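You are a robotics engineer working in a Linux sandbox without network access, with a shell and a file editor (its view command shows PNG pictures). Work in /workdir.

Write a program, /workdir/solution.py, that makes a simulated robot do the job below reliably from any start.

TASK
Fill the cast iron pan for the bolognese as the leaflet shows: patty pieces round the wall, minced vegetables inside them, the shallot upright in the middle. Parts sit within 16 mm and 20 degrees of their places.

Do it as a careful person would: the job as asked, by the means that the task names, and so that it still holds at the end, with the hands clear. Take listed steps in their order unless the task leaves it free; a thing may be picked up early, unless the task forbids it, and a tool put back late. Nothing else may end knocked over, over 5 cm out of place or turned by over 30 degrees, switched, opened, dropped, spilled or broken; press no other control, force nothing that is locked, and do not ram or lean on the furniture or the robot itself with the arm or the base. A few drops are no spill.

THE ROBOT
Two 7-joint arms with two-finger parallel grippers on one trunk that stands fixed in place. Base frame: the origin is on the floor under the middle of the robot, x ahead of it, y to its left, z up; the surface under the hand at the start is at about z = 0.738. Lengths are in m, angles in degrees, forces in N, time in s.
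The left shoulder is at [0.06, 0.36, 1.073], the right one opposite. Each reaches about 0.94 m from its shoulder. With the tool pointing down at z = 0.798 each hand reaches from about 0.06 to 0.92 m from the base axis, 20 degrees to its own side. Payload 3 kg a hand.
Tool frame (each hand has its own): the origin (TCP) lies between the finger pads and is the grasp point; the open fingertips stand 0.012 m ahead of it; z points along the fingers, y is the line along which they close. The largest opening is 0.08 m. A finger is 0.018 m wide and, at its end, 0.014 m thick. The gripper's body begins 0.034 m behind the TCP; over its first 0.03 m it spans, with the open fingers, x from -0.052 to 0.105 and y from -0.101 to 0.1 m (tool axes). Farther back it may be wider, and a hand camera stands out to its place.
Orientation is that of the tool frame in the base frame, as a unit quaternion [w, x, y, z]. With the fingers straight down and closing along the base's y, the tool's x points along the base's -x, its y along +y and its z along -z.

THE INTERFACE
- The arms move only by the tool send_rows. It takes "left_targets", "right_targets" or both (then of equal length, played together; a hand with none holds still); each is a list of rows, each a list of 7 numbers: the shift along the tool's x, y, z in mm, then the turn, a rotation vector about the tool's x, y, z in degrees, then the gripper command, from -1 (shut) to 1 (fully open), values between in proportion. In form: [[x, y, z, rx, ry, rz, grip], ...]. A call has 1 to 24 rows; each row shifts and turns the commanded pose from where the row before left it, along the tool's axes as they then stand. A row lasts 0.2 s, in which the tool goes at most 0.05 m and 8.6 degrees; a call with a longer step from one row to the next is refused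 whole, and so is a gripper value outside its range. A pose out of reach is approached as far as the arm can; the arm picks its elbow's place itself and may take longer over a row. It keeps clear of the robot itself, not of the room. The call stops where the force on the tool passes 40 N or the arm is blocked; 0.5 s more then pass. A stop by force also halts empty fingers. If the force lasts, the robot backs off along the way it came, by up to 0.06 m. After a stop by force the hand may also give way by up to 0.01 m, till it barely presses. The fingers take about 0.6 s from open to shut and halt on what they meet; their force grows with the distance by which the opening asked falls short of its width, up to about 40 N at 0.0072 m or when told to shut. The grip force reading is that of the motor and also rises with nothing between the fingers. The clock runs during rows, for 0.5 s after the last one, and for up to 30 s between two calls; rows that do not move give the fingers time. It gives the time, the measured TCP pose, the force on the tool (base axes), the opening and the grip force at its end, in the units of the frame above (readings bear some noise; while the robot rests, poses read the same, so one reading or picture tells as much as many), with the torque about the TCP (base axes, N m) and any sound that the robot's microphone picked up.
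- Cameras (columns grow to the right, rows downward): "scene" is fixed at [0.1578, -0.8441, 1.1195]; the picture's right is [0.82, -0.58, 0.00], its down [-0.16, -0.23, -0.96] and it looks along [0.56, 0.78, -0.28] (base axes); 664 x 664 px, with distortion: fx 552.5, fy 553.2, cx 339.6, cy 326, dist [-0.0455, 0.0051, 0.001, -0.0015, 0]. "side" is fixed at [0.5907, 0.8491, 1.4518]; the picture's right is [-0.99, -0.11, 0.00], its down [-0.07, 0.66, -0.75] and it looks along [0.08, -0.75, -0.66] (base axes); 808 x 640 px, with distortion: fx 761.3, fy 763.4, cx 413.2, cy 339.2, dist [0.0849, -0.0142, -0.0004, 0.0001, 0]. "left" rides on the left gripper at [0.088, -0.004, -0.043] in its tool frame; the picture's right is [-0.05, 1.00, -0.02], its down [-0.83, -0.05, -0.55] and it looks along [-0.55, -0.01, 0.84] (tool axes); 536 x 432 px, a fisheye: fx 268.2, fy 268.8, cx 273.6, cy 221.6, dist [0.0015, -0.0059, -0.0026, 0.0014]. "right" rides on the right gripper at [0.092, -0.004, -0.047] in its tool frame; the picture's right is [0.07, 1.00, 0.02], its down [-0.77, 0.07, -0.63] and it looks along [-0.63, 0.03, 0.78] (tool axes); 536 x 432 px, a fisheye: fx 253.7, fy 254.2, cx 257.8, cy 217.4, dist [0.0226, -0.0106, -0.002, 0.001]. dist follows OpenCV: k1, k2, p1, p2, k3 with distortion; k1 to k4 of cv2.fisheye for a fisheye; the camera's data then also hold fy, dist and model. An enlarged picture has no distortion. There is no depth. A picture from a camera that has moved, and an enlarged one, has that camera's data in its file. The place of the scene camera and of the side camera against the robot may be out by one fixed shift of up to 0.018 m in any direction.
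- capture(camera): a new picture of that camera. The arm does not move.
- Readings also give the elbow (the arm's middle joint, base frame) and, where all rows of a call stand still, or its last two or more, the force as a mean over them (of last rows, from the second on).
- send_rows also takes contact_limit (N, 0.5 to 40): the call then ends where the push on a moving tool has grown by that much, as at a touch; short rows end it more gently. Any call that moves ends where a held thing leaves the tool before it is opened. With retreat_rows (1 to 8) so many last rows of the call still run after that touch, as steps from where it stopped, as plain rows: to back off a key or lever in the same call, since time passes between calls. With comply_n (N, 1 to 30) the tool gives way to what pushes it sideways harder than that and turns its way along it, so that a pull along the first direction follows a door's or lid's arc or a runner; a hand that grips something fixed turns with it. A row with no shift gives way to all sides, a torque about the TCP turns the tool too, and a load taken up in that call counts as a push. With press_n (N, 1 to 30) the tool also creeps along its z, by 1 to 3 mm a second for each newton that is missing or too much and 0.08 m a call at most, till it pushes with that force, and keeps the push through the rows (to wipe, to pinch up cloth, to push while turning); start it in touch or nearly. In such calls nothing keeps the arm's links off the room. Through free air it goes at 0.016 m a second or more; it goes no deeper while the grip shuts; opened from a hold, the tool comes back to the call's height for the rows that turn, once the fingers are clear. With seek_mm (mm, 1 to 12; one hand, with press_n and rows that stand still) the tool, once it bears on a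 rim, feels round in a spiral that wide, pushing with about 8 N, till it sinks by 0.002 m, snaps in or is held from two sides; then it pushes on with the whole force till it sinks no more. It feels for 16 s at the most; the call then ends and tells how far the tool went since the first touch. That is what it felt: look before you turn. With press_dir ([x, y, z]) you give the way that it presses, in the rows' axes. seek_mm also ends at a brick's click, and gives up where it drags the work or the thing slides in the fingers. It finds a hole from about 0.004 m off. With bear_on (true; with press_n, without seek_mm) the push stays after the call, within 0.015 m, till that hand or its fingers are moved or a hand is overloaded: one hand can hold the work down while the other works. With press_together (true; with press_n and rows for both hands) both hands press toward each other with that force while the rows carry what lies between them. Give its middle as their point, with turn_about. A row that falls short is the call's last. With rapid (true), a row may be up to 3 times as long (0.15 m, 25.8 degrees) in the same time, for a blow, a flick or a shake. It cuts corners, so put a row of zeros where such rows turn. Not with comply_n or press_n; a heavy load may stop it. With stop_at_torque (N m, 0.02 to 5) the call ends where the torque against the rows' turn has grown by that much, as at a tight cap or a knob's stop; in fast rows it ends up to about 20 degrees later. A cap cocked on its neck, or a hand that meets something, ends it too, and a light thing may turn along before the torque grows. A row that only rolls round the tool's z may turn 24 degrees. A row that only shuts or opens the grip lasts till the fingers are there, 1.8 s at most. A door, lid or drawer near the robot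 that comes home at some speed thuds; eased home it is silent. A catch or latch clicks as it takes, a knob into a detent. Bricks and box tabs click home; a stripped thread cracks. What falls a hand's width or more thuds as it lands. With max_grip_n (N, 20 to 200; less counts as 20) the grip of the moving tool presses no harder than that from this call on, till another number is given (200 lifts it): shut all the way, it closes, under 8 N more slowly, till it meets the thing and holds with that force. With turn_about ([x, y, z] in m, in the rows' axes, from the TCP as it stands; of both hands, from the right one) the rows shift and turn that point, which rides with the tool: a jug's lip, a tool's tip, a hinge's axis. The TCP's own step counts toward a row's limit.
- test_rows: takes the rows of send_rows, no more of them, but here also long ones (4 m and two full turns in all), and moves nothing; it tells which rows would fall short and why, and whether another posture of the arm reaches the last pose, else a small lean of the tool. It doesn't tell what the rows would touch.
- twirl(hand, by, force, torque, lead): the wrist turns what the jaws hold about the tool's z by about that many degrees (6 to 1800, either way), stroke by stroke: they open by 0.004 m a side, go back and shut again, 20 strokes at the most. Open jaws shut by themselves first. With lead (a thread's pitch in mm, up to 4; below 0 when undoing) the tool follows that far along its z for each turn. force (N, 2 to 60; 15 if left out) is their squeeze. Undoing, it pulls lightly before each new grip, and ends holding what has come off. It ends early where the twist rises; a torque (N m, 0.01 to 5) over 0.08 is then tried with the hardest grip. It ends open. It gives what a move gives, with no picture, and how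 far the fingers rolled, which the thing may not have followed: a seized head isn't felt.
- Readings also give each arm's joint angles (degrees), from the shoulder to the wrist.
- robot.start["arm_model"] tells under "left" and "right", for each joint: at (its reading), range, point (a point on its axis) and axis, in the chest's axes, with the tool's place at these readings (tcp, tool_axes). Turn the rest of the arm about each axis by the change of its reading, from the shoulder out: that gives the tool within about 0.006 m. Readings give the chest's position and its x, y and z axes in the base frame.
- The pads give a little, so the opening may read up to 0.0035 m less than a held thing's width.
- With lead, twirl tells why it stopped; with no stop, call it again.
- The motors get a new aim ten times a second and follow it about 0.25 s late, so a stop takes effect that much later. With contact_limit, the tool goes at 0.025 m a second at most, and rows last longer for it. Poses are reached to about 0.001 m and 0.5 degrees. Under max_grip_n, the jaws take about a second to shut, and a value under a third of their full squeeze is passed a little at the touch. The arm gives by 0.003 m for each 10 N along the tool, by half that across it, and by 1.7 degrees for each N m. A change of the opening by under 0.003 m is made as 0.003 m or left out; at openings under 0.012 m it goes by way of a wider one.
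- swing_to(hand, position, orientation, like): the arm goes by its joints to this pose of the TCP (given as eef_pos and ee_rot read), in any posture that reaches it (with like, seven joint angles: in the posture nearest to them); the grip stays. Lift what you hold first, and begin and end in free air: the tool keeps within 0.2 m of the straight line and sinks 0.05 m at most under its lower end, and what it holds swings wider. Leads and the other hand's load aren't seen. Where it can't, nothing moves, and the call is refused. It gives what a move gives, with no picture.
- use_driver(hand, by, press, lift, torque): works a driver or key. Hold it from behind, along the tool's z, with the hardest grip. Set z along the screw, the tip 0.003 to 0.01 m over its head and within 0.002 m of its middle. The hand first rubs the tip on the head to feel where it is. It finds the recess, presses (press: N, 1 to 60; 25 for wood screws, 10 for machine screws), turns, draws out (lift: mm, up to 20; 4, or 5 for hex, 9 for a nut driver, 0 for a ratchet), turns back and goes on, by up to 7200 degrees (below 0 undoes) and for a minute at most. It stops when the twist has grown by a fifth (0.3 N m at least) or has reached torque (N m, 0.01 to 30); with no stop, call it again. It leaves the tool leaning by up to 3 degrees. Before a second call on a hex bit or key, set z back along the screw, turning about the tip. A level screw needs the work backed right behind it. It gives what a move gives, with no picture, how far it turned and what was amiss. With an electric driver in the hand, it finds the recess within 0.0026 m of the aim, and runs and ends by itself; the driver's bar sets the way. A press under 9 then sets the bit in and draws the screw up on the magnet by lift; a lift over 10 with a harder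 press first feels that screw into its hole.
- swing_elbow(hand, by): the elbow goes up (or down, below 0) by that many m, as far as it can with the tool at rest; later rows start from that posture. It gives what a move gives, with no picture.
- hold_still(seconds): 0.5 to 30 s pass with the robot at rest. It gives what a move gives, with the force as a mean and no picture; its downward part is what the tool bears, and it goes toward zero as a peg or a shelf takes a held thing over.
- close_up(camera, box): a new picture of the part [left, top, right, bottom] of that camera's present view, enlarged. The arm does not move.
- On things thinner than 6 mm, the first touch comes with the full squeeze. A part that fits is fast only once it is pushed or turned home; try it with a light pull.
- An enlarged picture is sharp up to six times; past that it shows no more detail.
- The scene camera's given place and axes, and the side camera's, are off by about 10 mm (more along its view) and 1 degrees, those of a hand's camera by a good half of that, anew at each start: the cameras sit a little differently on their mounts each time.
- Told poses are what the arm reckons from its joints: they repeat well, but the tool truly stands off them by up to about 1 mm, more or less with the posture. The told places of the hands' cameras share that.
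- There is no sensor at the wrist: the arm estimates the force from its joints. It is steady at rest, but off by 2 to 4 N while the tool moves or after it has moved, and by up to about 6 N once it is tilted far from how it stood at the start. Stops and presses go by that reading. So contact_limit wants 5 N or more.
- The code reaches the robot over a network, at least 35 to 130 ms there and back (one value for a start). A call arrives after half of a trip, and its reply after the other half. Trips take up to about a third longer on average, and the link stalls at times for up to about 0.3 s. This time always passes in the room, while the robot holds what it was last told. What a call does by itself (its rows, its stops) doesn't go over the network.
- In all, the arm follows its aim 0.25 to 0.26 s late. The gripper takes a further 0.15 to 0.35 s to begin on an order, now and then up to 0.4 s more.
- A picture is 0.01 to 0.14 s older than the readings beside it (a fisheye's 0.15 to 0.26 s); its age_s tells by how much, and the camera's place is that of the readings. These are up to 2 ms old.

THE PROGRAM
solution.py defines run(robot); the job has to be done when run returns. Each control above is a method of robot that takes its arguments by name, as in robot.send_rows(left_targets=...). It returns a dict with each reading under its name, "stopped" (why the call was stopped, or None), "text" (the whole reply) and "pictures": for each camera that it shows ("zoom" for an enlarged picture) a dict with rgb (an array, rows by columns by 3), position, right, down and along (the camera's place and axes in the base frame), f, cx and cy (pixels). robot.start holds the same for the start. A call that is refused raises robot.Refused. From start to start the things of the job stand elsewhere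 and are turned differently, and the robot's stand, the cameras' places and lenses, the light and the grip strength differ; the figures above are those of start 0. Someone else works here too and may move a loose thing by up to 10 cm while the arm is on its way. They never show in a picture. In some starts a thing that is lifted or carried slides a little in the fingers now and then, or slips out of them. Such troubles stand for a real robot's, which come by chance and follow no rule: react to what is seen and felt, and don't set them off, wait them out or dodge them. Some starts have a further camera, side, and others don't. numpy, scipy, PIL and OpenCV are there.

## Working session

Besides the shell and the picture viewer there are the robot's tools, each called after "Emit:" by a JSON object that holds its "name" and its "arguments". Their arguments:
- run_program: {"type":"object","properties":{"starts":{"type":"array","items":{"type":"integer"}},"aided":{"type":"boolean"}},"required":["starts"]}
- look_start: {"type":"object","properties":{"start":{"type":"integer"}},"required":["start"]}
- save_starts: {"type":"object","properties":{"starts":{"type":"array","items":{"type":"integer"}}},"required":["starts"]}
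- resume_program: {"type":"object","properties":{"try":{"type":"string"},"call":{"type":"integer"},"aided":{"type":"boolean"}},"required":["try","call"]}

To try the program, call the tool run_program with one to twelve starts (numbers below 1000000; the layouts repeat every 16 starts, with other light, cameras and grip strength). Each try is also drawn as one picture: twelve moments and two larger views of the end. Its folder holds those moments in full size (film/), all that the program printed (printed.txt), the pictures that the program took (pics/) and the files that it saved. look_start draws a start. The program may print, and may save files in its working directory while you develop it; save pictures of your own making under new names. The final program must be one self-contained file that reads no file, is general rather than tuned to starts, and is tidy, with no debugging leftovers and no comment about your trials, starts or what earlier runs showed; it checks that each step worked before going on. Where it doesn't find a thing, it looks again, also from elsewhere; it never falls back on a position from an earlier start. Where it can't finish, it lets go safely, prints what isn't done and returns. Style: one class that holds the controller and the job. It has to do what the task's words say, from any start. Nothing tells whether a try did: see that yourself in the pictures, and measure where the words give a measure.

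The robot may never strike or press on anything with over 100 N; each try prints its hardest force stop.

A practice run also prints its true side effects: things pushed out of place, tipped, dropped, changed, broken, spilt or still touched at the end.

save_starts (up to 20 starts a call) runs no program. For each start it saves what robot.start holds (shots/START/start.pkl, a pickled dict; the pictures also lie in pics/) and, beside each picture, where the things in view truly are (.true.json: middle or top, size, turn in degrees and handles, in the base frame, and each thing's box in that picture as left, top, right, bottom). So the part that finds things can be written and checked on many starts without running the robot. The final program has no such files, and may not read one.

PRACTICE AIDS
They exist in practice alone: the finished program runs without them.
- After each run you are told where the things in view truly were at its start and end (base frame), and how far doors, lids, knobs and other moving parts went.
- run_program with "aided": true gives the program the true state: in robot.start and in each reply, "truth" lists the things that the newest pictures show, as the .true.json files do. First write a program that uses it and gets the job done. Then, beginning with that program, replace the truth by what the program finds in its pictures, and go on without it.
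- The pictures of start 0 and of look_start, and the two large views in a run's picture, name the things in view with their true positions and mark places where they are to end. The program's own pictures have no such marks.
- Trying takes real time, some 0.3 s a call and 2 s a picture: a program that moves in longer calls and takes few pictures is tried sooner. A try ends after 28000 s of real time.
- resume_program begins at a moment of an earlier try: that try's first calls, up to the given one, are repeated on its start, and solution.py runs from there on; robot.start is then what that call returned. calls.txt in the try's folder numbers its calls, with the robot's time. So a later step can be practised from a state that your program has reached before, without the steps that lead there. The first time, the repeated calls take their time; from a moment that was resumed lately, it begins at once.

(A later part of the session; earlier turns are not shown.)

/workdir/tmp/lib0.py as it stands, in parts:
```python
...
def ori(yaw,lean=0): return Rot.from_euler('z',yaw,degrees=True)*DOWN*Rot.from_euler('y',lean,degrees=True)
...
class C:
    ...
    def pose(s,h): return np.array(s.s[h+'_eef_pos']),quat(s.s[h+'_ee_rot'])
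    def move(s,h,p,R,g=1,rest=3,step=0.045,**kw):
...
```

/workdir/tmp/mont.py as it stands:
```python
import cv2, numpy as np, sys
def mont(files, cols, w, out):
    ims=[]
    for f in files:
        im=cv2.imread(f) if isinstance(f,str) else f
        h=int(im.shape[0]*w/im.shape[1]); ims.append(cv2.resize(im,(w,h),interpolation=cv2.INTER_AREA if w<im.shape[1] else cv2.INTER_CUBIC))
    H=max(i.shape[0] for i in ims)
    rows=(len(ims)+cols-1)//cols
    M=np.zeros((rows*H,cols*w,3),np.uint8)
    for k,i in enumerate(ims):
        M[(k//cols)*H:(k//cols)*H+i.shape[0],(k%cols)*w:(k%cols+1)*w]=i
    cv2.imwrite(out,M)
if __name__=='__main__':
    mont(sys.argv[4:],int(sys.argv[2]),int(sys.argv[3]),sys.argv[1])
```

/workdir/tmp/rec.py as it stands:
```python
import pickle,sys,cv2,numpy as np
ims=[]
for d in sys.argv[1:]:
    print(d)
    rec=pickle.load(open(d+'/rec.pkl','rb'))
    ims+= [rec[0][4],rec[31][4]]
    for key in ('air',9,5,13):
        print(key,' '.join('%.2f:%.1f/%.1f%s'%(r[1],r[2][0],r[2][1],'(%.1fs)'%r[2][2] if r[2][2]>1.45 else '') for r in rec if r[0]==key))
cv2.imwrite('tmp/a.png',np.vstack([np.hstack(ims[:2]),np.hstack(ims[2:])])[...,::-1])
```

Emit:
{"name": "run_program", "arguments": {"starts": [32,48], "aided": true}}

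```text
start 32: the program ran to its end; ended at 273 s after 256 calls; force stops 1, the hardest at 57 N; side effects: patty broken; picture: runs/012_start32/film.png
truly, at the start (base frame, m): cast iron pan middle [0.706, 0.001, 0.768], turned -88.0 degrees; patty piece middle [0.676, -0.286, 0.76], turned 136.0 degrees; patty piece middle [0.632, 0.413, 0.755], turned -105.0 degrees; patty piece middle [0.55, -0.251, 0.76], turned -131.0 degrees; patty piece middle [0.641, 0.331, 0.76], turned 45.0 degrees; patty piece middle [0.822, -0.355, 0.76], turned 151.0 degrees; patty piece middle [0.624, 0.263, 0.76], turned -9.0 degrees; patty piece middle [0.783, -0.475, 0.75], turned -161.0 degrees; patty piece middle [0.739, 0.45, 0.76], turned 69.0 degrees; patty piece middle [0.682, -0.412, 0.76], turned -92.0 degrees; patty piece middle [0.731, 0.291, 0.76], turned -134.0 degrees; minced carrot portion middle [0.684, -0.232, 0.759], turned -32.0 degrees; minced celery portion middle [0.915, 0.314, 0.759], turned -111.0 degrees; minced onion portion middle [0.607, -0.419, 0.759], turned -65.0 degrees; minced carrot portion middle [0.923, 0.416, 0.754], turned 1.0 degrees; minced celery portion middle [0.838, 0.167, 0.753], turned 89.0 degrees
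truly, at the end (base frame, m): cast iron pan middle [0.706, 0.001, 0.768], turned -88.0 degrees; patty piece middle [0.681, -0.281, 0.759], turned 130.0 degrees; patty piece middle [0.632, 0.413, 0.755], turned -105.0 degrees; patty piece middle [0.55, -0.251, 0.76], turned -131.0 degrees; patty piece middle [0.641, 0.331, 0.76], turned 45.0 degrees; patty piece middle [0.822, -0.355, 0.76], turned 151.0 degrees; patty piece middle [0.624, 0.263, 0.76], turned -9.0 degrees; patty piece middle [0.783, -0.475, 0.75], turned -161.0 degrees; patty piece middle [0.739, 0.45, 0.76], turned 69.0 degrees; patty piece middle [0.663, -0.343, 0.76], turned -93.0 degrees; patty piece middle [0.731, 0.291, 0.76], turned -134.0 degrees; minced carrot portion middle [0.684, -0.232, 0.759], turned -32.0 degrees; minced celery portion middle [0.915, 0.314, 0.759], turned -111.0 degrees; minced onion portion middle [0.606, -0.419, 0.759], turned -75.0 degrees; minced carrot portion middle [0.923, 0.416, 0.754], turned 1.0 degrees; minced celery portion middle [0.838, 0.167, 0.753], turned 89.0 degrees
right [ 0.662 -0.343  0.769] [0.6634, -0.3432, 0.7803] stopped in row 6 (right hand): the force on the tool passed its limit at 57 N (the readings are from after the stop); the commanded pose is now the measured one
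31.6

start 48: the program ran to its end; ended at 234 s after 228 calls; force stops 0; side effects: none; picture: runs/012_start48/film.png
truly, at the start (base frame, m): cast iron pan middle [0.706, 0.001, 0.768], turned -88.0 degrees; patty piece middle [0.676, -0.286, 0.76], turned 136.0 degrees; patty piece middle [0.632, 0.413, 0.755], turned -105.0 degrees; patty piece middle [0.55, -0.251, 0.76], turned -131.0 degrees; patty piece middle [0.641, 0.331, 0.76], turned 45.0 degrees; patty piece middle [0.822, -0.355, 0.76], turned 151.0 degrees; patty piece middle [0.624, 0.263, 0.76], turned -9.0 degrees; patty piece middle [0.783, -0.475, 0.75], turned -161.0 degrees; patty piece middle [0.739, 0.45, 0.76], turned 69.0 degrees; patty piece middle [0.682, -0.412, 0.76], turned -92.0 degrees; patty piece middle [0.731, 0.291, 0.76], turned -134.0 degrees; minced carrot portion middle [0.684, -0.232, 0.759], turned -32.0 degrees; minced celery portion middle [0.915, 0.314, 0.759], turned -111.0 degrees; minced onion portion middle [0.607, -0.419, 0.759], turned -65.0 degrees; minced carrot portion middle [0.923, 0.416, 0.754], turned 1.0 degrees; minced celery portion middle [0.838, 0.167, 0.753], turned 89.0 degrees
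truly, at the end (base frame, m): cast iron pan middle [0.706, 0.001, 0.768], turned -88.0 degrees; patty piece middle [0.676, -0.286, 0.76], turned 136.0 degrees; patty piece middle [0.632, 0.413, 0.755], turned -105.0 degrees; patty piece middle [0.55, -0.251, 0.76], turned -131.0 degrees; patty piece middle [0.641, 0.331, 0.76], turned 45.0 degrees; patty piece middle [0.808, -0.295, 0.76], turned 149.0 degrees; patty piece middle [0.624, 0.263, 0.76], turned -9.0 degrees; patty piece middle [0.783, -0.475, 0.75], turned -161.0 degrees; patty piece middle [0.739, 0.45, 0.76], turned 69.0 degrees; patty piece middle [0.682, -0.411, 0.76], turned -92.0 degrees; patty piece middle [0.731, 0.291, 0.76], turned -134.0 degrees; minced carrot portion middle [0.684, -0.232, 0.759], turned -32.0 degrees; minced celery portion middle [0.915, 0.314, 0.759], turned -111.0 degrees; minced onion portion middle [0.609, -0.419, 0.759], turned -74.0 degrees; minced carrot portion middle [0.923, 0.416, 0.754], turned 1.0 degrees; minced celery portion middle [0.838, 0.167, 0.753], turned 89.0 degrees
13.6
```

```bash
cd /workdir; python3 tmp/rec.py $(ls -d runs/* | tail -2)
```

```text
runs/012_start32
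air 43.00:42.9/0.2 42.90:42.9/0.1 42.80:42.9/0.1 42.70:42.9/0.0 42.60:42.9/0.0 42.50:42.1/0.1 42.40:42.1/0.0 42.30:42.1/0.0 42.20:42.1/0.1 42.10:42.1/0.1 42.00:42.1/0.1 41.90:42.1/0.1 41.80:42.1/0.1 41.70:42.1/0.1 41.60:42.1/0.1 41.50:42.1/0.1 41.40:41.0/0.1 41.30:41.0/0.0 41.20:41.0/0.1 41.10:41.0/0.0 41.00:41.0/0.0 40.90:41.0/0.0 40.80:41.0/0.1 40.70:41.0/0.0 40.60:41.0/0.0 40.50:40.0/0.0 40.40:40.0/0.0 40.30:40.0/0.1 40.20:40.0/0.1 40.10:40.0/0.0 40.00:40.0/0.1 39.90:40.0/0.1
9 43.00:42.9/0.2 42.85:42.9/0.0 42.70:42.9/0.0 42.55:42.9/0.1 42.40:42.1/0.2 42.25:42.1/0.0 42.10:42.4/0.4(5.6s) 41.95:42.4/0.4 41.80:41.6/0.8 41.65:41.8/0.7 41.50:40.2/3.6 41.35:41.3/1.2 41.20:40.0/3.5 41.05:41.3/1.6 40.90:40.0/3.3 40.75:40.0/3.4 40.60:39.7/3.9 40.45:39.7/4.0 40.30:40.5/3.1 40.15:40.0/3.8 40.00:39.7/4.9 39.85:39.7/5.0 39.70:39.4/5.3 39.55:39.4/3.9
5 43.00:42.9/0.1 42.85:42.9/0.0 42.70:42.9/0.1 42.55:42.9/0.1 42.40:42.1/0.5 42.25:42.4/0.4 42.10:42.4/0.7(5.6s) 41.95:40.5/3.5 41.80:41.6/0.8 40.00:40.5/3.5 40.15:40.2/5.0 40.30:40.8/2.3 40.45:40.2/4.8 40.60:40.8/3.1 40.75:34.3/14.2
13 32.00:31.9/0.1 31.85:31.9/0.1 31.70:31.9/0.1 31.55:31.9/0.1 31.40:31.9/0.1 31.25:31.1/1.0 31.10:31.3/0.6 30.95:30.8/0.0(1.7s) 28.00:28.1/1.8 28.15:27.0/1.8 28.30:28.4/1.9 28.45:28.9/2.3 28.60:27.0/2.4 28.75:27.0/2.2 28.90:27.3/3.6 29.05:27.3/3.4 29.20:29.7/1.4 29.35:29.7/0.4(5.5s) 29.50:29.7/0.2 29.65:29.7/0.1 29.80:29.7/0.1 29.95:29.7/0.0 30.10:29.7/0.0 30.25:30.8/0.1 30.40:30.8/0.0 30.55:30.8/0.1 30.70:30.8/0.1 30.85:30.8/0.1
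runs/012_start48
air 43.00:42.9/0.0 42.90:42.9/0.1 42.80:42.9/0.1 42.70:42.9/0.1 42.60:42.9/0.1 42.50:42.0/0.1 42.40:42.0/0.0 42.30:42.0/0.0 42.20:42.0/0.0 42.10:42.0/0.1 42.00:42.0/0.0 41.90:42.0/0.0 41.80:42.0/0.0 41.70:42.0/0.0 41.60:42.0/0.0 41.50:42.0/0.0 41.40:40.9/0.1 41.30:40.9/0.1 41.20:40.9/0.0 41.10:40.9/0.0 41.00:40.9/0.0 40.90:40.9/0.0 40.80:40.9/0.1 40.70:40.9/0.0 40.60:40.9/0.0 40.50:40.0/0.1 40.40:40.0/0.0 40.30:40.0/0.0 40.20:40.0/0.0 40.10:40.0/0.0 40.00:40.0/0.1 39.90:40.0/0.0
9 43.00:42.9/0.0 42.85:42.9/0.1 42.70:42.9/0.0 42.55:42.9/0.0 42.40:42.2/0.3 42.25:42.5/0.4 42.10:42.5/0.1 41.95:42.0/0.9 41.80:40.9/2.8 41.65:40.9/2.7 41.50:41.6/0.0(1.8s) 41.35:41.8/0.2 41.20:40.3/2.9 41.05:40.3/3.0 40.90:40.3/3.3 40.75:40.9/0.0(1.7s) 40.60:39.8/3.4 40.45:39.6/3.5 40.30:37.8/16.2
5 43.00:42.9/0.0 42.85:42.9/0.1 42.70:42.9/0.1 42.55:42.9/0.0 42.40:42.2/0.9 42.25:42.5/0.0 42.10:42.5/0.3(5.6s) 41.95:42.0/0.6 41.80:41.8/0.0(2.1s) 40.00:40.0/0.5 40.15:40.3/0.3 40.30:40.5/0.4 40.45:40.5/0.2 40.60:40.7/0.0 40.75:40.7/0.2 40.90:40.7/0.1 41.05:40.7/0.0 41.20:41.6/0.1 41.35:41.6/0.1 41.50:41.6/0.0 41.65:41.6/0.0 41.80:41.6/0.0
13 32.00:31.7/0.0 31.85:31.9/0.0 31.70:31.9/0.1 31.55:31.9/0.2 31.40:31.9/0.0 31.25:31.0/1.1 31.10:31.5/0.7 30.95:30.8/1.2 28.00:29.0/2.3 28.15:29.0/2.5 28.30:29.0/2.9 28.45:24.0/11.1(1.5s)
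```

View /workdir/tmp/a.png

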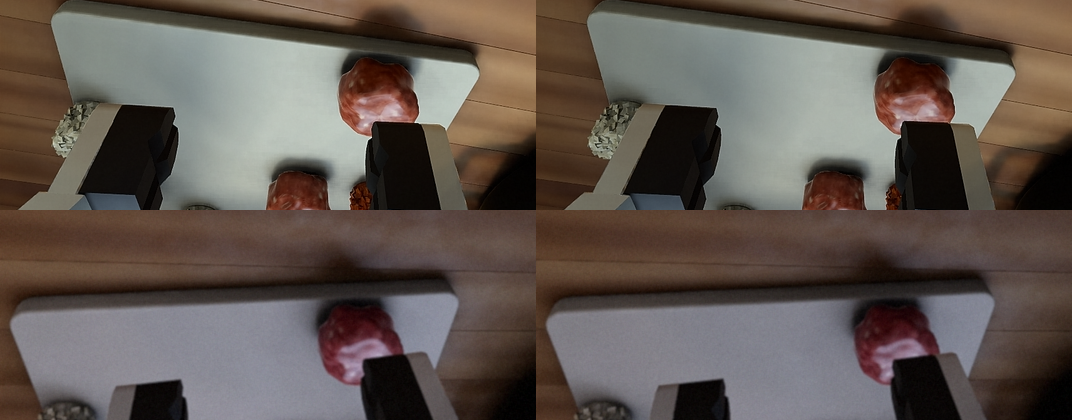

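```bash
cd /workdir; ls; ls runs; cat tmp/lib0.py; echo ------; sed -n '/^def run/,$p' solution.py
```

```text
pics
runs
shots
solution.py
start0
tmp
002_start0
004_start0
004_start5
005_start0
006_start16
007_start32
008_start32
009_start16
009_start32
010_start16
010_start32
011_start16
011_start32
011_start48
012_start32
012_start48
import numpy as np, cv2, pickle
from scipy.spatial.transform import Rotation as Rot

def quat(q): return Rot.from_quat([q[1],q[2],q[3],q[0]])
DOWN=quat([0,0,1,0])
def ori(yaw,lean=0): return Rot.from_euler('z',yaw,degrees=True)*DOWN*Rot.from_euler('y',lean,degrees=True)
def proj(p,X):
    A=np.array([p['right'],p['down'],p['along']]); c=(np.atleast_2d(X)-p['position'])@A.T
    x,y=c[:,0]/c[:,2],c[:,1]/c[:,2]; r=np.hypot(x,y)+1e-12; k=p.get('dist')
    if p.get('model')=='fisheye':
        t=np.arctan(r); s=t*(1+k[0]*t**2+k[1]*t**4+k[2]*t**6+k[3]*t**8)/r
    elif p.get('model')=='radial': s=1+k[0]*r*r+k[1]*r**4
    else: s=1
    return np.c_[p['f']*x*s+p['cx'],p.get('fy',p['f'])*y*s+p['cy']]
class C:
    def __init__(s,robot):
        s.r=robot; s.s=robot.start; s.log=[]; s.mount={}
        for h in('left','right'):
            p,R=s.pose(h); c=robot.start['pictures'][h]
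            s.mount[h]=(R.inv().apply(c['position']-p),R.inv().apply([c['right'],c['down'],c['along']]))
    def cam(s,h):
        p,R=s.pose(h); c=dict(s.r.start['pictures'][h]); c['position']=p+R.apply(s.mount[h][0]); c['right'],c['down'],c['along']=R.apply(s.mount[h][1]); return c
    def pose(s,h): return np.array(s.s[h+'_eef_pos']),quat(s.s[h+'_ee_rot'])
    def move(s,h,p,R,g=1,rest=3,step=0.045,**kw):
        p=np.array(p)
        p0,R0=s.pose(h)
        rv=(R0.inv()*R).as_rotvec()
        n=int(max(1,np.ceil(np.linalg.norm(p-p0)/step),np.ceil(np.degrees(np.linalg.norm(rv))/8)))
        rows=[]
        for i in range(n):
            Ri=R0*Rot.from_rotvec(rv*i/n)
            rows.append([*(Ri.inv().apply((p-p0)/n)*1000).tolist(),*np.degrees(rv/n).tolist(),g])
        rows+=[[0,0,0,0,0,0,g]]*rest
        s.s=s.r.send_rows(**{h+'_targets':rows},**kw)
        e=np.linalg.norm(s.pose(h)[0]-p)
        if e>0.003 or s.s['stopped']: print(h,np.round(p,3),s.s[h+'_eef_pos'],s.s['stopped'])
    def say(s,h,tag): print(tag,s.s['time'],s.s[h+'_eef_pos'],s.s[h+'_force'],s.s[h+'_gripper_width'],s.s[h+'_finger_force'])
    def shot(s,h,tag,box=None):
        o=s.r.capture(camera=h)['pictures'][h] if box is None else s.r.close_up(camera=h,box=[int(b) for b in box])['pictures']['zoom']
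        s.log.append(dict(hand=h,tag=tag,zoom=box is not None,box=box,pic=o,state={k:v for k,v in s.s.items() if k not in('pictures','text')}))
    def zoom(s,h,tag,X,half):
        c=s.cam(h) if h in s.mount else s.r.start['pictures'][h]
        u,v=proj(c,np.array(X))[0]; H,W=c['rgb'].shape[:2]
        u=np.clip(u,half,W-half); v=np.clip(v,half,H-half)
        s.shot(h,tag,[u-half,v-half,u+half,v+half])
    def save(s): pickle.dump(dict(log=s.log,truth=s.r.start['truth'],start=dict(s.r.start)),open('data.pkl','wb'))
------
def run(robot):
    c=C(robot); rec=[]
    def setw(h,w):
        t=c.s['time']
        c.s=robot.send_rows(**{h+'_targets':[[0,0,0,0,0,0,round(w/40-1,6)]]})
        return c.s[h+'_gripper_width']*1000,c.s[h+'_finger_force'],c.s['time']-t
    def pic(h):
        c.zoom(h,'f',c.pose(h)[0],120); return c.log.pop()['pic']['rgb'][120:330].copy()
    h='right'
    c.move(h,[0.45,-0.3,0.85],ori(0))
    for k in range(32):
        w=43-0.1*k; b=setw(h,w+5.37); a=setw(h,w); rec.append(('air',w,a,b,pic(h)))
    def test(h,i,R,ws):
        for k in range(2):
            t=robot.hold_still(seconds=0.5)['truth'][i]; p=np.array(t['centre'])+[0,0,0.009]; size=t['size'][0]
            if k==0: c.move(h,p+[0,0,0.1],R)
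            c.move(h,p+[0,0,0.035],R,g=(size+0.014)/0.04-1)
        c.move(h,p,R,g=(size+0.014)/0.04-1,step=0.01)
        for w in ws:
            b=setw(h,w+5.37); a=setw(h,w); rec.append((i,w,a,b,None))
            if a[1]>9: break
        setw(h,size*1000+14)
        c.move(h,p+[0,0,0.1],R,g=(size+0.014)/0.04-1)
    test('right',9,ori(0),np.arange(43,39.5,-0.15))
    test('right',5,ori(0),list(np.arange(43,41.8,-0.15))+list(np.arange(40.0,41.9,0.15)))
    test('right',13,ori(0),list(np.arange(32,30.8,-0.15))+list(np.arange(28.0,30.9,0.15)))
    setw('right',0); print(c.s['right_finger_force'])
    pickle.dump(rec,open('rec.pkl','wb'))
```

View /workdir/start0/pics/000_side.png

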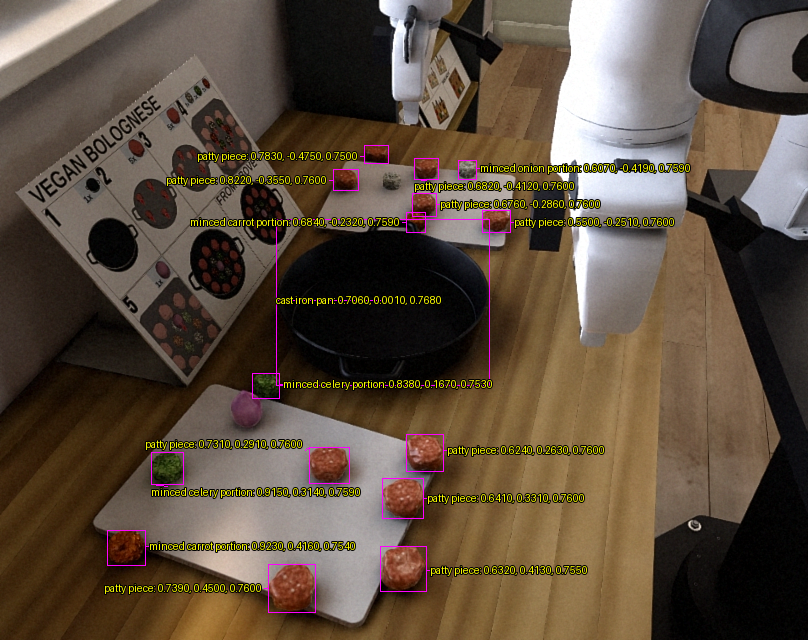

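```bash
cd /workdir; ls runs/002_start0/pics | head -30; python3 tmp/mont.py tmp/m.png 3 536 runs/002_start0/pics/00[4-8]_zoom.png; python3 - <<'E'
import pickle
for s in (0,5):
    d=pickle.load(open(f'runs/004_start{s}/data.pkl','rb'))
    for i,l in enumerate(d['log']): print(s,i,l['hand'],l['tag'],l['zoom'],l['box'],l['state'][l['hand']+'_eef_pos'])
E
```

```text
000_left.json
000_left.png
000_right.json
000_right.png
000_scene.json
000_scene.png
000_side.json
000_side.png
003_right.json
003_right.png
004_zoom.json
004_zoom.png
005_zoom.json
005_zoom.png
006_zoom.json
006_zoom.png
007_zoom.json
007_zoom.png
008_zoom.json
008_zoom.pngTraceback (most recent call last):
  File "<stdin>", line 4, in <module>
KeyError: 'box'
```

View /workdir/tmp/m.png

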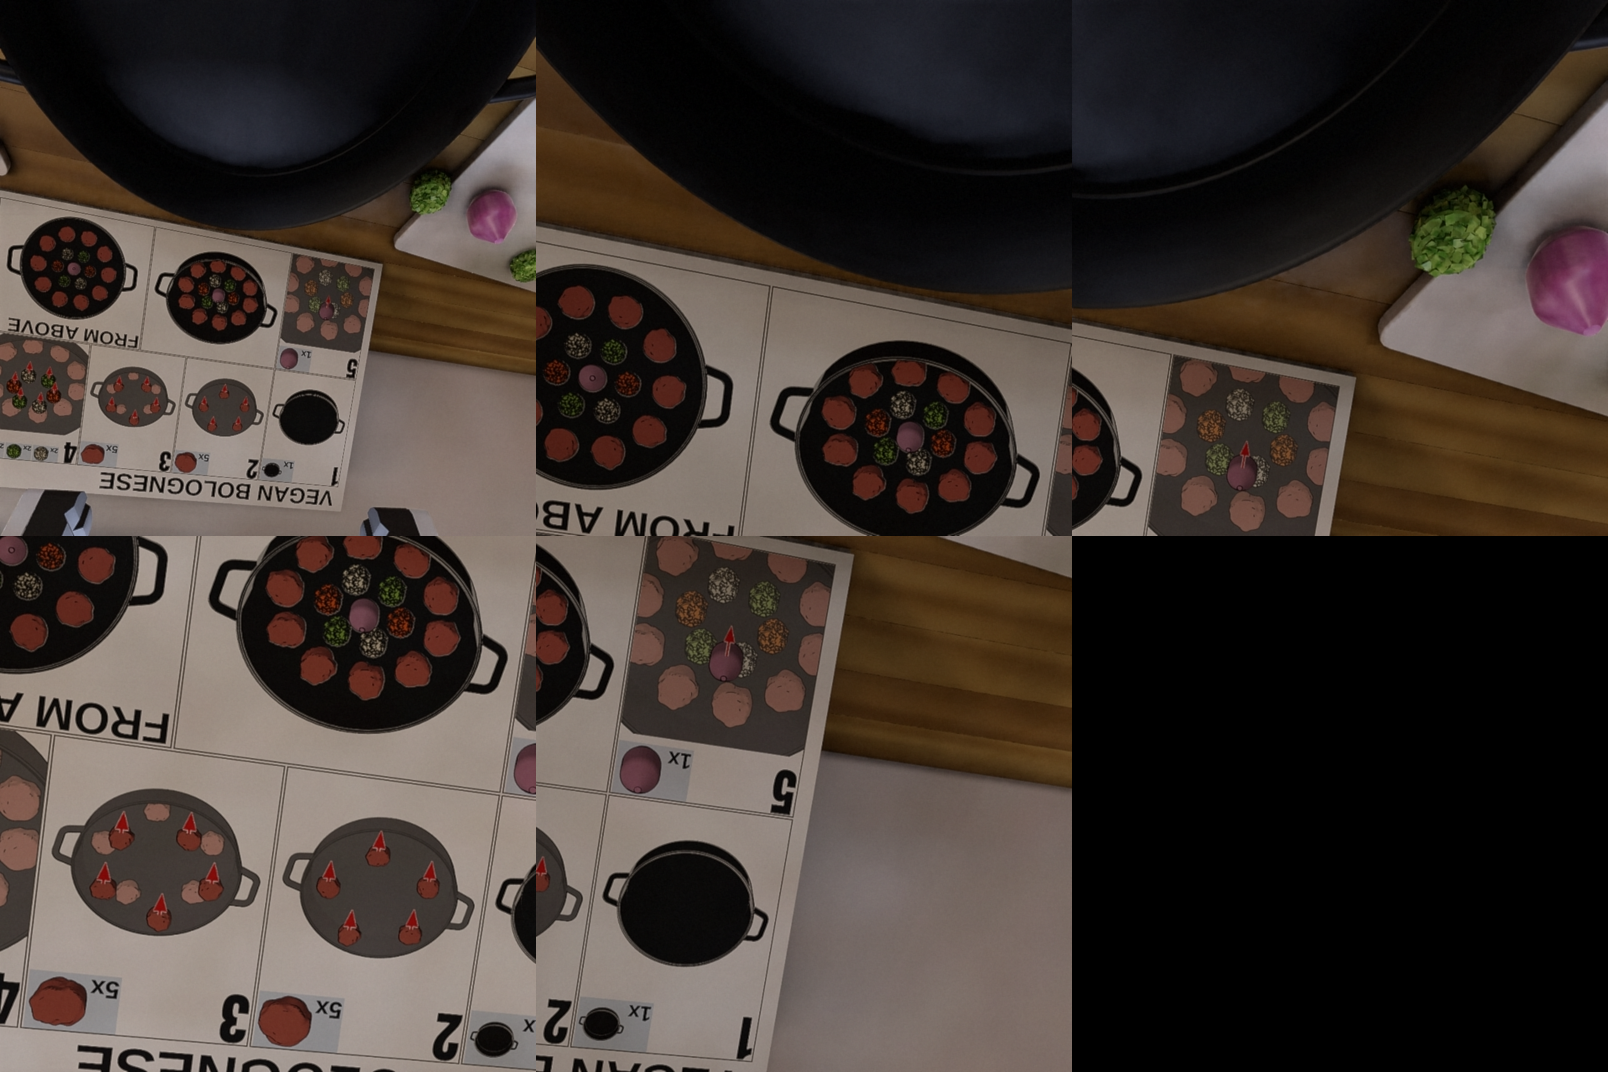

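```bash
cd /workdir; cat tmp/lib0.py > solution.py; cat >> solution.py <<'E'
def run(robot):
    c=C(robot); out=open('log.txt','w')
    def P(*a): print(*a,file=out,flush=True)
    G={'left':1,'right':1}
    def setw(h,w):
        t=c.s['time']; G[h]=round(w/40-1,6)
        c.s=robot.send_rows(**{h+'_targets':[[0,0,0,0,0,0,G[h]]]})
        return round(c.s[h+'_gripper_width']*1000,1),c.s[h+'_finger_force']
    def rel(h,rows,**kw):
        c.s=robot.send_rows(**{h+'_targets':[[*r,0,0,0,G[h]] for r in rows]},**kw)
        return round(c.s[h+'_gripper_width']*1000,1),c.s[h+'_finger_force']
    def off(h,i):
        t=c.s['truth'][i]; p,R=c.pose(h); return np.round(R.inv().apply(np.array(t['centre'])-p)*1000,1).tolist(),round(t.get('tilt',0))
    def carry(h,i):
        a=off(h,i); r1=rel(h,[[0,0,-10]]*2+[[0,0,-40]]*2+[[0,0,0]]); b=off(h,i)
        if abs(b[0][2]-a[0][2])>15:
            P('   NOT LIFTED',a,b,r1); rel(h,[[0,0,35]]*2); w=(G[h]+1)*40; setw(h,round(w)+14);  rel(h,[[0,0,6]]*5+[[0,0,0]]); return
        rel(h,[[0,45,0],[0,-45,0],[0,-45,0],[0,45,0],[0,0,-45],[0,0,45]]+[[0,0,0]]*15); d=off(h,i)
        P('   carry',a,b,d,r1,c.s['stopped'])
        rel(h,[[0,0,40]]*2+[[0,0,5]]*4+[[0,0,0]])
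    def test(h,i,R):
        for k in range(3):
            c.s=robot.hold_still(seconds=0.5); t=c.s['truth'][i]; p=np.array(t['centre'])+[0,0,0.009]; size=t['size'][0]*1000
            w0=round(size)+14
            if k==0: c.move(h,p+[0,0,0.1],R,g=G[h]); setw(h,w0)
            c.move(h,p+[0,0,0.035],R,g=G[h])
        if t.get('tilt',0)>3 or clear(c.s['truth'],i,R)<0.004: P('skip',i); c.move(h,p+[0,0,0.12],R,g=G[h]); return
        c.move(h,p,R,g=G[h],step=0.005,contact_limit=6)
        P(h,i,t['name'],np.round(np.array(t['size'])*1000,1),c.s['stopped'])
        w=round(size)+2; seq=[]
        while True:
            a=setw(h,w+0.4); seq.append((w,*a))
            if a[1]>=0.45 or w<size-6: break
            setw(h,w+4); w-=1
        P('  light',seq)
        carry(h,i)
        for d in(1,2):
            setw(h,w+5); setw(h,w+1.4); rel(h,[[0,0,-9]]*2+[[0,0,0]]); setw(h,w+6); a=setw(h,w-d+0.4)
            seq=[]
            for k in range(6):
                r=rel(h,[[0,0,1.5]]*2); seq.append((*r,c.s[h+'_force'][2]))
            P('  wedge',d,a,seq)
            carry(h,i)
        setw(h,w0); c.move(h,p+[0,0,0.12],R,g=G[h])
    def clear(T,i,R):
        p=np.array(T[i]['centre']); m=1
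        for sg in(1,-1):
            f=p+R.apply([0,sg*(T[i]['size'][0]/2+0.014),0])
            for j,t in enumerate(T):
                if j not in(0,i): m=min(m,np.linalg.norm((f-t['centre'])[:2])-t['size'][0]/2-0.012)
            f=p+R.apply([0,sg*0.1,0]); m=min(m,np.linalg.norm((f-T[0]['centre'])[:2])-0.2)
        return m
    for h,sy in(('right',-0.36),('left',0.36)):
        n={'p':0,'m':0}
        for i in range(15,0,-1):
            T=c.s['truth']; t=T[i]; p=np.array(t['centre'])
            if (p[1]>T[0]['centre'][1])!=(sy>0) or np.hypot(p[0]-0.06,p[1]-sy)>0.74 or t.get('tilt',0)>3 or p[0]>0.78: continue
            if n[t['name'][0]]>=3: continue
            y=max(range(-45,46,15),key=lambda y:min(clear(T,i,ori(y)),0.02)-abs(y)*1e-5)
            if clear(T,i,ori(y))<0.005: continue
            n[t['name'][0]]+=1; test(h,i,ori(y))
        c.move(h,[0.45,sy,1.0],ori(0),g=G[h])
E
```

```text
(no output)
```

Emit:
{"name": "run_program", "arguments": {"starts": [32,48,5,3], "aided": true}}

```text
start 32: the program ran to its end; ended at 500 s after 358 calls; force stops 6, the hardest at 140 N; side effects: none; picture: runs/013_start32/film.png
truly, at the start (base frame, m): cast iron pan middle [0.706, 0.001, 0.768], turned -88.0 degrees; patty piece middle [0.676, -0.286, 0.76], turned 136.0 degrees; patty piece middle [0.632, 0.413, 0.755], turned -105.0 degrees; patty piece middle [0.55, -0.251, 0.76], turned -131.0 degrees; patty piece middle [0.641, 0.331, 0.76], turned 45.0 degrees; patty piece middle [0.822, -0.355, 0.76], turned 151.0 degrees; patty piece middle [0.624, 0.263, 0.76], turned -9.0 degrees; patty piece middle [0.783, -0.475, 0.75], turned -161.0 degrees; patty piece middle [0.739, 0.45, 0.76], turned 69.0 degrees; patty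 piece middle [0.682, -0.412, 0.76], turned -92.0 degrees; patty piece middle [0.731, 0.291, 0.76], turned -134.0 degrees; minced carrot portion middle [0.684, -0.232, 0.759], turned -32.0 degrees; minced celery portion middle [0.915, 0.314, 0.759], turned -111.0 degrees; minced onion portion middle [0.607, -0.419, 0.759], turned -65.0 degrees; minced carrot portion middle [0.923, 0.416, 0.754], turned 1.0 degrees; minced celery portion middle [0.838, 0.167, 0.753], turned 89.0 degrees
truly, at the end (base frame, m): cast iron pan middle [0.706, 0.001, 0.768], turned -88.0 degrees; patty piece middle [0.739, -0.337, 0.76], turned -61.0 degrees; patty piece middle [0.631, 0.41, 0.75], turned -116.0 degrees; patty piece middle [0.55, -0.25, 0.76], turned -120.0 degrees; patty piece middle [0.648, 0.331, 0.76], turned 45.0 degrees; patty piece middle [0.823, -0.355, 0.76], turned 151.0 degrees; patty piece middle [0.629, 0.263, 0.76], turned 0.0 degrees; patty piece middle [0.783, -0.475, 0.75], turned -161.0 degrees; patty piece middle [0.747, 0.45, 0.76], turned 75.0 degrees; patty piece middle [0.68, -0.413, 0.76], turned -103.0 degrees; patty piece middle [0.738, 0.292, 0.76], turned -132.0 degrees; minced carrot portion middle [0.684, -0.232, 0.759], turned -32.0 degrees; minced celery portion middle [0.921, 0.314, 0.759], turned -111.0 degrees; minced onion portion middle [0.592, -0.367, 0.756], turned -74.0 degrees; minced carrot portion middle [0.925, 0.418, 0.754], turned 3.0 degrees; minced celery portion middle [0.839, 0.166, 0.753], turned 85.0 degrees
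right [ 0.682 -0.412  0.889] [0.6829, -0.4122, 0.8791] None
left [0.63  0.263 0.889] [0.6323, 0.2637, 0.8814] None

start 48: the program ran to its end; ended at 504 s after 360 calls; force stops 2, the hardest at 40 N; side effects: patty broken; picture: runs/013_start48/film.png
truly, at the start (base frame, m): cast iron pan middle [0.706, 0.001, 0.768], turned -88.0 degrees; patty piece middle [0.676, -0.286, 0.76], turned 136.0 degrees; patty piece middle [0.632, 0.413, 0.755], turned -105.0 degrees; patty piece middle [0.55, -0.251, 0.76], turned -131.0 degrees; patty piece middle [0.641, 0.331, 0.76], turned 45.0 degrees; patty piece middle [0.822, -0.355, 0.76], turned 151.0 degrees; patty piece middle [0.624, 0.263, 0.76], turned -9.0 degrees; patty piece middle [0.783, -0.475, 0.75], turned -161.0 degrees; patty piece middle [0.739, 0.45, 0.76], turned 69.0 degrees; patty piece middle [0.682, -0.412, 0.76], turned -92.0 degrees; patty piece middle [0.731, 0.291, 0.76], turned -134.0 degrees; minced carrot portion middle [0.684, -0.232, 0.759], turned -32.0 degrees; minced celery portion middle [0.915, 0.314, 0.759], turned -111.0 degrees; minced onion portion middle [0.607, -0.419, 0.759], turned -65.0 degrees; minced carrot portion middle [0.923, 0.416, 0.754], turned 1.0 degrees; minced celery portion middle [0.838, 0.167, 0.753], turned 89.0 degrees
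truly, at the end (base frame, m): cast iron pan middle [0.706, 0.001, 0.768], turned -88.0 degrees; patty piece middle [0.675, -0.287, 0.76], turned 137.0 degrees; patty piece middle [0.631, 0.413, 0.755], turned -105.0 degrees; patty piece middle [0.547, -0.243, 0.758], turned -124.0 degrees; patty piece middle [0.641, 0.331, 0.76], turned 45.0 degrees; patty piece middle [0.823, -0.355, 0.76], turned 151.0 degrees; patty piece middle [0.623, 0.263, 0.76], turned 0.0 degrees; patty piece middle [0.783, -0.475, 0.75], turned -161.0 degrees; patty piece middle [0.738, 0.45, 0.76], turned 75.0 degrees; patty piece middle [0.682, -0.412, 0.76], turned -105.0 degrees; patty piece middle [0.742, 0.307, 0.759], turned -126.0 degrees; minced carrot portion middle [0.684, -0.232, 0.759], turned -32.0 degrees; minced celery portion middle [0.915, 0.314, 0.759], turned -111.0 degrees; minced onion portion middle [0.622, -0.419, 0.759], turned -66.0 degrees; minced carrot portion middle [0.923, 0.416, 0.754], turned 0.0 degrees; minced celery portion middle [0.838, 0.167, 0.753], turned 89.0 degrees
left [0.731 0.291 0.889] [0.7311, 0.2933, 0.8767] None

start 5: the program ran to its end; ended at 565 s after 401 calls; force stops 5, the hardest at 153 N; side effects: none; picture: runs/013_start5/film.png
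truly, at the start (base frame, m): cast iron pan middle [0.669, -0.013, 0.766], turned -83.0 degrees; patty piece middle [0.847, -0.302, 0.759], turned -84.0 degrees; patty piece middle [0.535, 0.372, 0.759], turned -62.0 degrees; patty piece middle [0.704, -0.41, 0.759], turned 122.0 degrees; patty piece middle [0.514, 0.278, 0.759], turned -54.0 degrees; patty piece middle [0.656, -0.374, 0.759], turned 44.0 degrees; patty piece middle [0.554, 0.208, 0.759], turned -61.0 degrees; patty piece middle [0.615, -0.41, 0.759], turned -37.0 degrees; patty piece middle [0.647, 0.386, 0.759], turned 20.0 degrees; patty piece middle [0.891, -0.368, 0.759], turned 172.0 degrees; patty piece middle [0.639, 0.204, 0.759], turned -118.0 degrees; minced carrot portion middle [0.743, 0.426, 0.758], turned 3.0 degrees; minced celery portion middle [0.703, -0.332, 0.758], turned 83.0 degrees; minced onion portion middle [0.727, -0.225, 0.758], turned -59.0 degrees; minced carrot portion middle [0.8, 0.415, 0.758], turned 105.0 degrees; minced celery portion middle [0.789, 0.234, 0.758], turned 174.0 degrees
truly, at the end (base frame, m): cast iron pan middle [0.669, -0.013, 0.766], turned -83.0 degrees; patty piece middle [0.847, -0.303, 0.759], turned -84.0 degrees; patty piece middle [0.533, 0.372, 0.759], turned -62.0 degrees; patty piece middle [0.704, -0.411, 0.759], turned 127.0 degrees; patty piece middle [0.511, 0.278, 0.759], turned -45.0 degrees; patty piece middle [0.655, -0.376, 0.759], turned 44.0 degrees; patty piece middle [0.551, 0.209, 0.759], turned -60.0 degrees; patty piece middle [0.619, -0.408, 0.759], turned -44.0 degrees; patty piece middle [0.632, 0.363, 0.758], turned 27.0 degrees; patty piece middle [0.891, -0.369, 0.759], turned 172.0 degrees; patty piece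 middle [0.637, 0.204, 0.759], turned -117.0 degrees; minced carrot portion middle [0.74, 0.425, 0.758], turned 15.0 degrees; minced celery portion middle [0.702, -0.334, 0.758], turned 75.0 degrees; minced onion portion middle [0.727, -0.226, 0.758], turned -58.0 degrees; minced carrot portion middle [0.798, 0.414, 0.758], turned 104.0 degrees; minced celery portion middle [0.786, 0.234, 0.758], turned 174.0 degrees

start 3: the program ran to its end; ended at 525 s after 358 calls; force stops 4, the hardest at 219 N; side effects: patty broken; patty broken; patty broken; picture: runs/013_start3/film.png
truly, at the start (base frame, m): cast iron pan middle [0.739, -0.146, 0.761], turned -72.0 degrees; patty piece middle [0.632, -0.492, 0.754], turned 66.0 degrees; patty piece middle [0.524, 0.265, 0.754], turned 94.0 degrees; patty piece middle [0.711, -0.587, 0.754], turned -117.0 degrees; patty piece middle [0.556, 0.127, 0.754], turned 108.0 degrees; patty piece middle [0.905, -0.491, 0.754], turned 128.0 degrees; patty piece middle [0.55, 0.022, 0.749], turned -157.0 degrees; patty piece middle [0.718, -0.501, 0.754], turned -160.0 degrees; patty piece middle [0.668, 0.27, 0.754], turned -86.0 degrees; patty piece middle [0.637, -0.446, 0.754], turned -113.0 degrees; patty piece middle [0.664, 0.089, 0.754], turned -55.0 degrees; minced carrot portion middle [0.786, 0.214, 0.753], turned 33.0 degrees; minced celery portion middle [0.844, -0.461, 0.753], turned 28.0 degrees; minced onion portion middle [0.738, -0.35, 0.748], turned -93.0 degrees; minced carrot portion middle [0.718, 0.271, 0.753], turned -180.0 degrees; minced celery portion middle [0.793, -0.539, 0.753], turned 21.0 degrees
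truly, at the end (base frame, m): cast iron pan middle [0.739, -0.146, 0.761], turned -72.0 degrees; patty piece middle [0.633, -0.494, 0.754], turned 60.0 degrees; patty piece middle [0.525, 0.265, 0.754], turned 94.0 degrees; patty piece middle [0.709, -0.592, 0.754], turned -120.0 degrees; patty piece middle [0.557, 0.126, 0.752], turned 105.0 degrees; patty piece middle [0.906, -0.491, 0.754], turned 128.0 degrees; patty piece middle [0.55, 0.021, 0.748], turned -159.0 degrees; patty piece middle [0.717, -0.502, 0.754], turned -165.0 degrees; patty piece middle [0.666, 0.269, 0.754], turned -75.0 degrees; patty piece middle [0.638, -0.446, 0.754], turned -112.0 degrees; patty piece middle [0.663, 0.091, 0.754], turned -60.0 degrees; minced carrot portion middle [0.789, 0.213, 0.753], turned 32.0 degrees; minced celery portion middle [0.844, -0.461, 0.753], turned 28.0 degrees; minced onion portion middle [0.738, -0.35, 0.747], turned -92.0 degrees; minced carrot portion middle [0.762, 0.197, 0.756], turned -158.0 degrees; minced celery portion middle [0.794, -0.539, 0.753], turned 21.0 degrees
right [ 0.711 -0.587  0.883] [0.7104, -0.5864, 0.8731] None
left [0.664 0.089 0.883] [0.6631, 0.0892, 0.8727] None
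```

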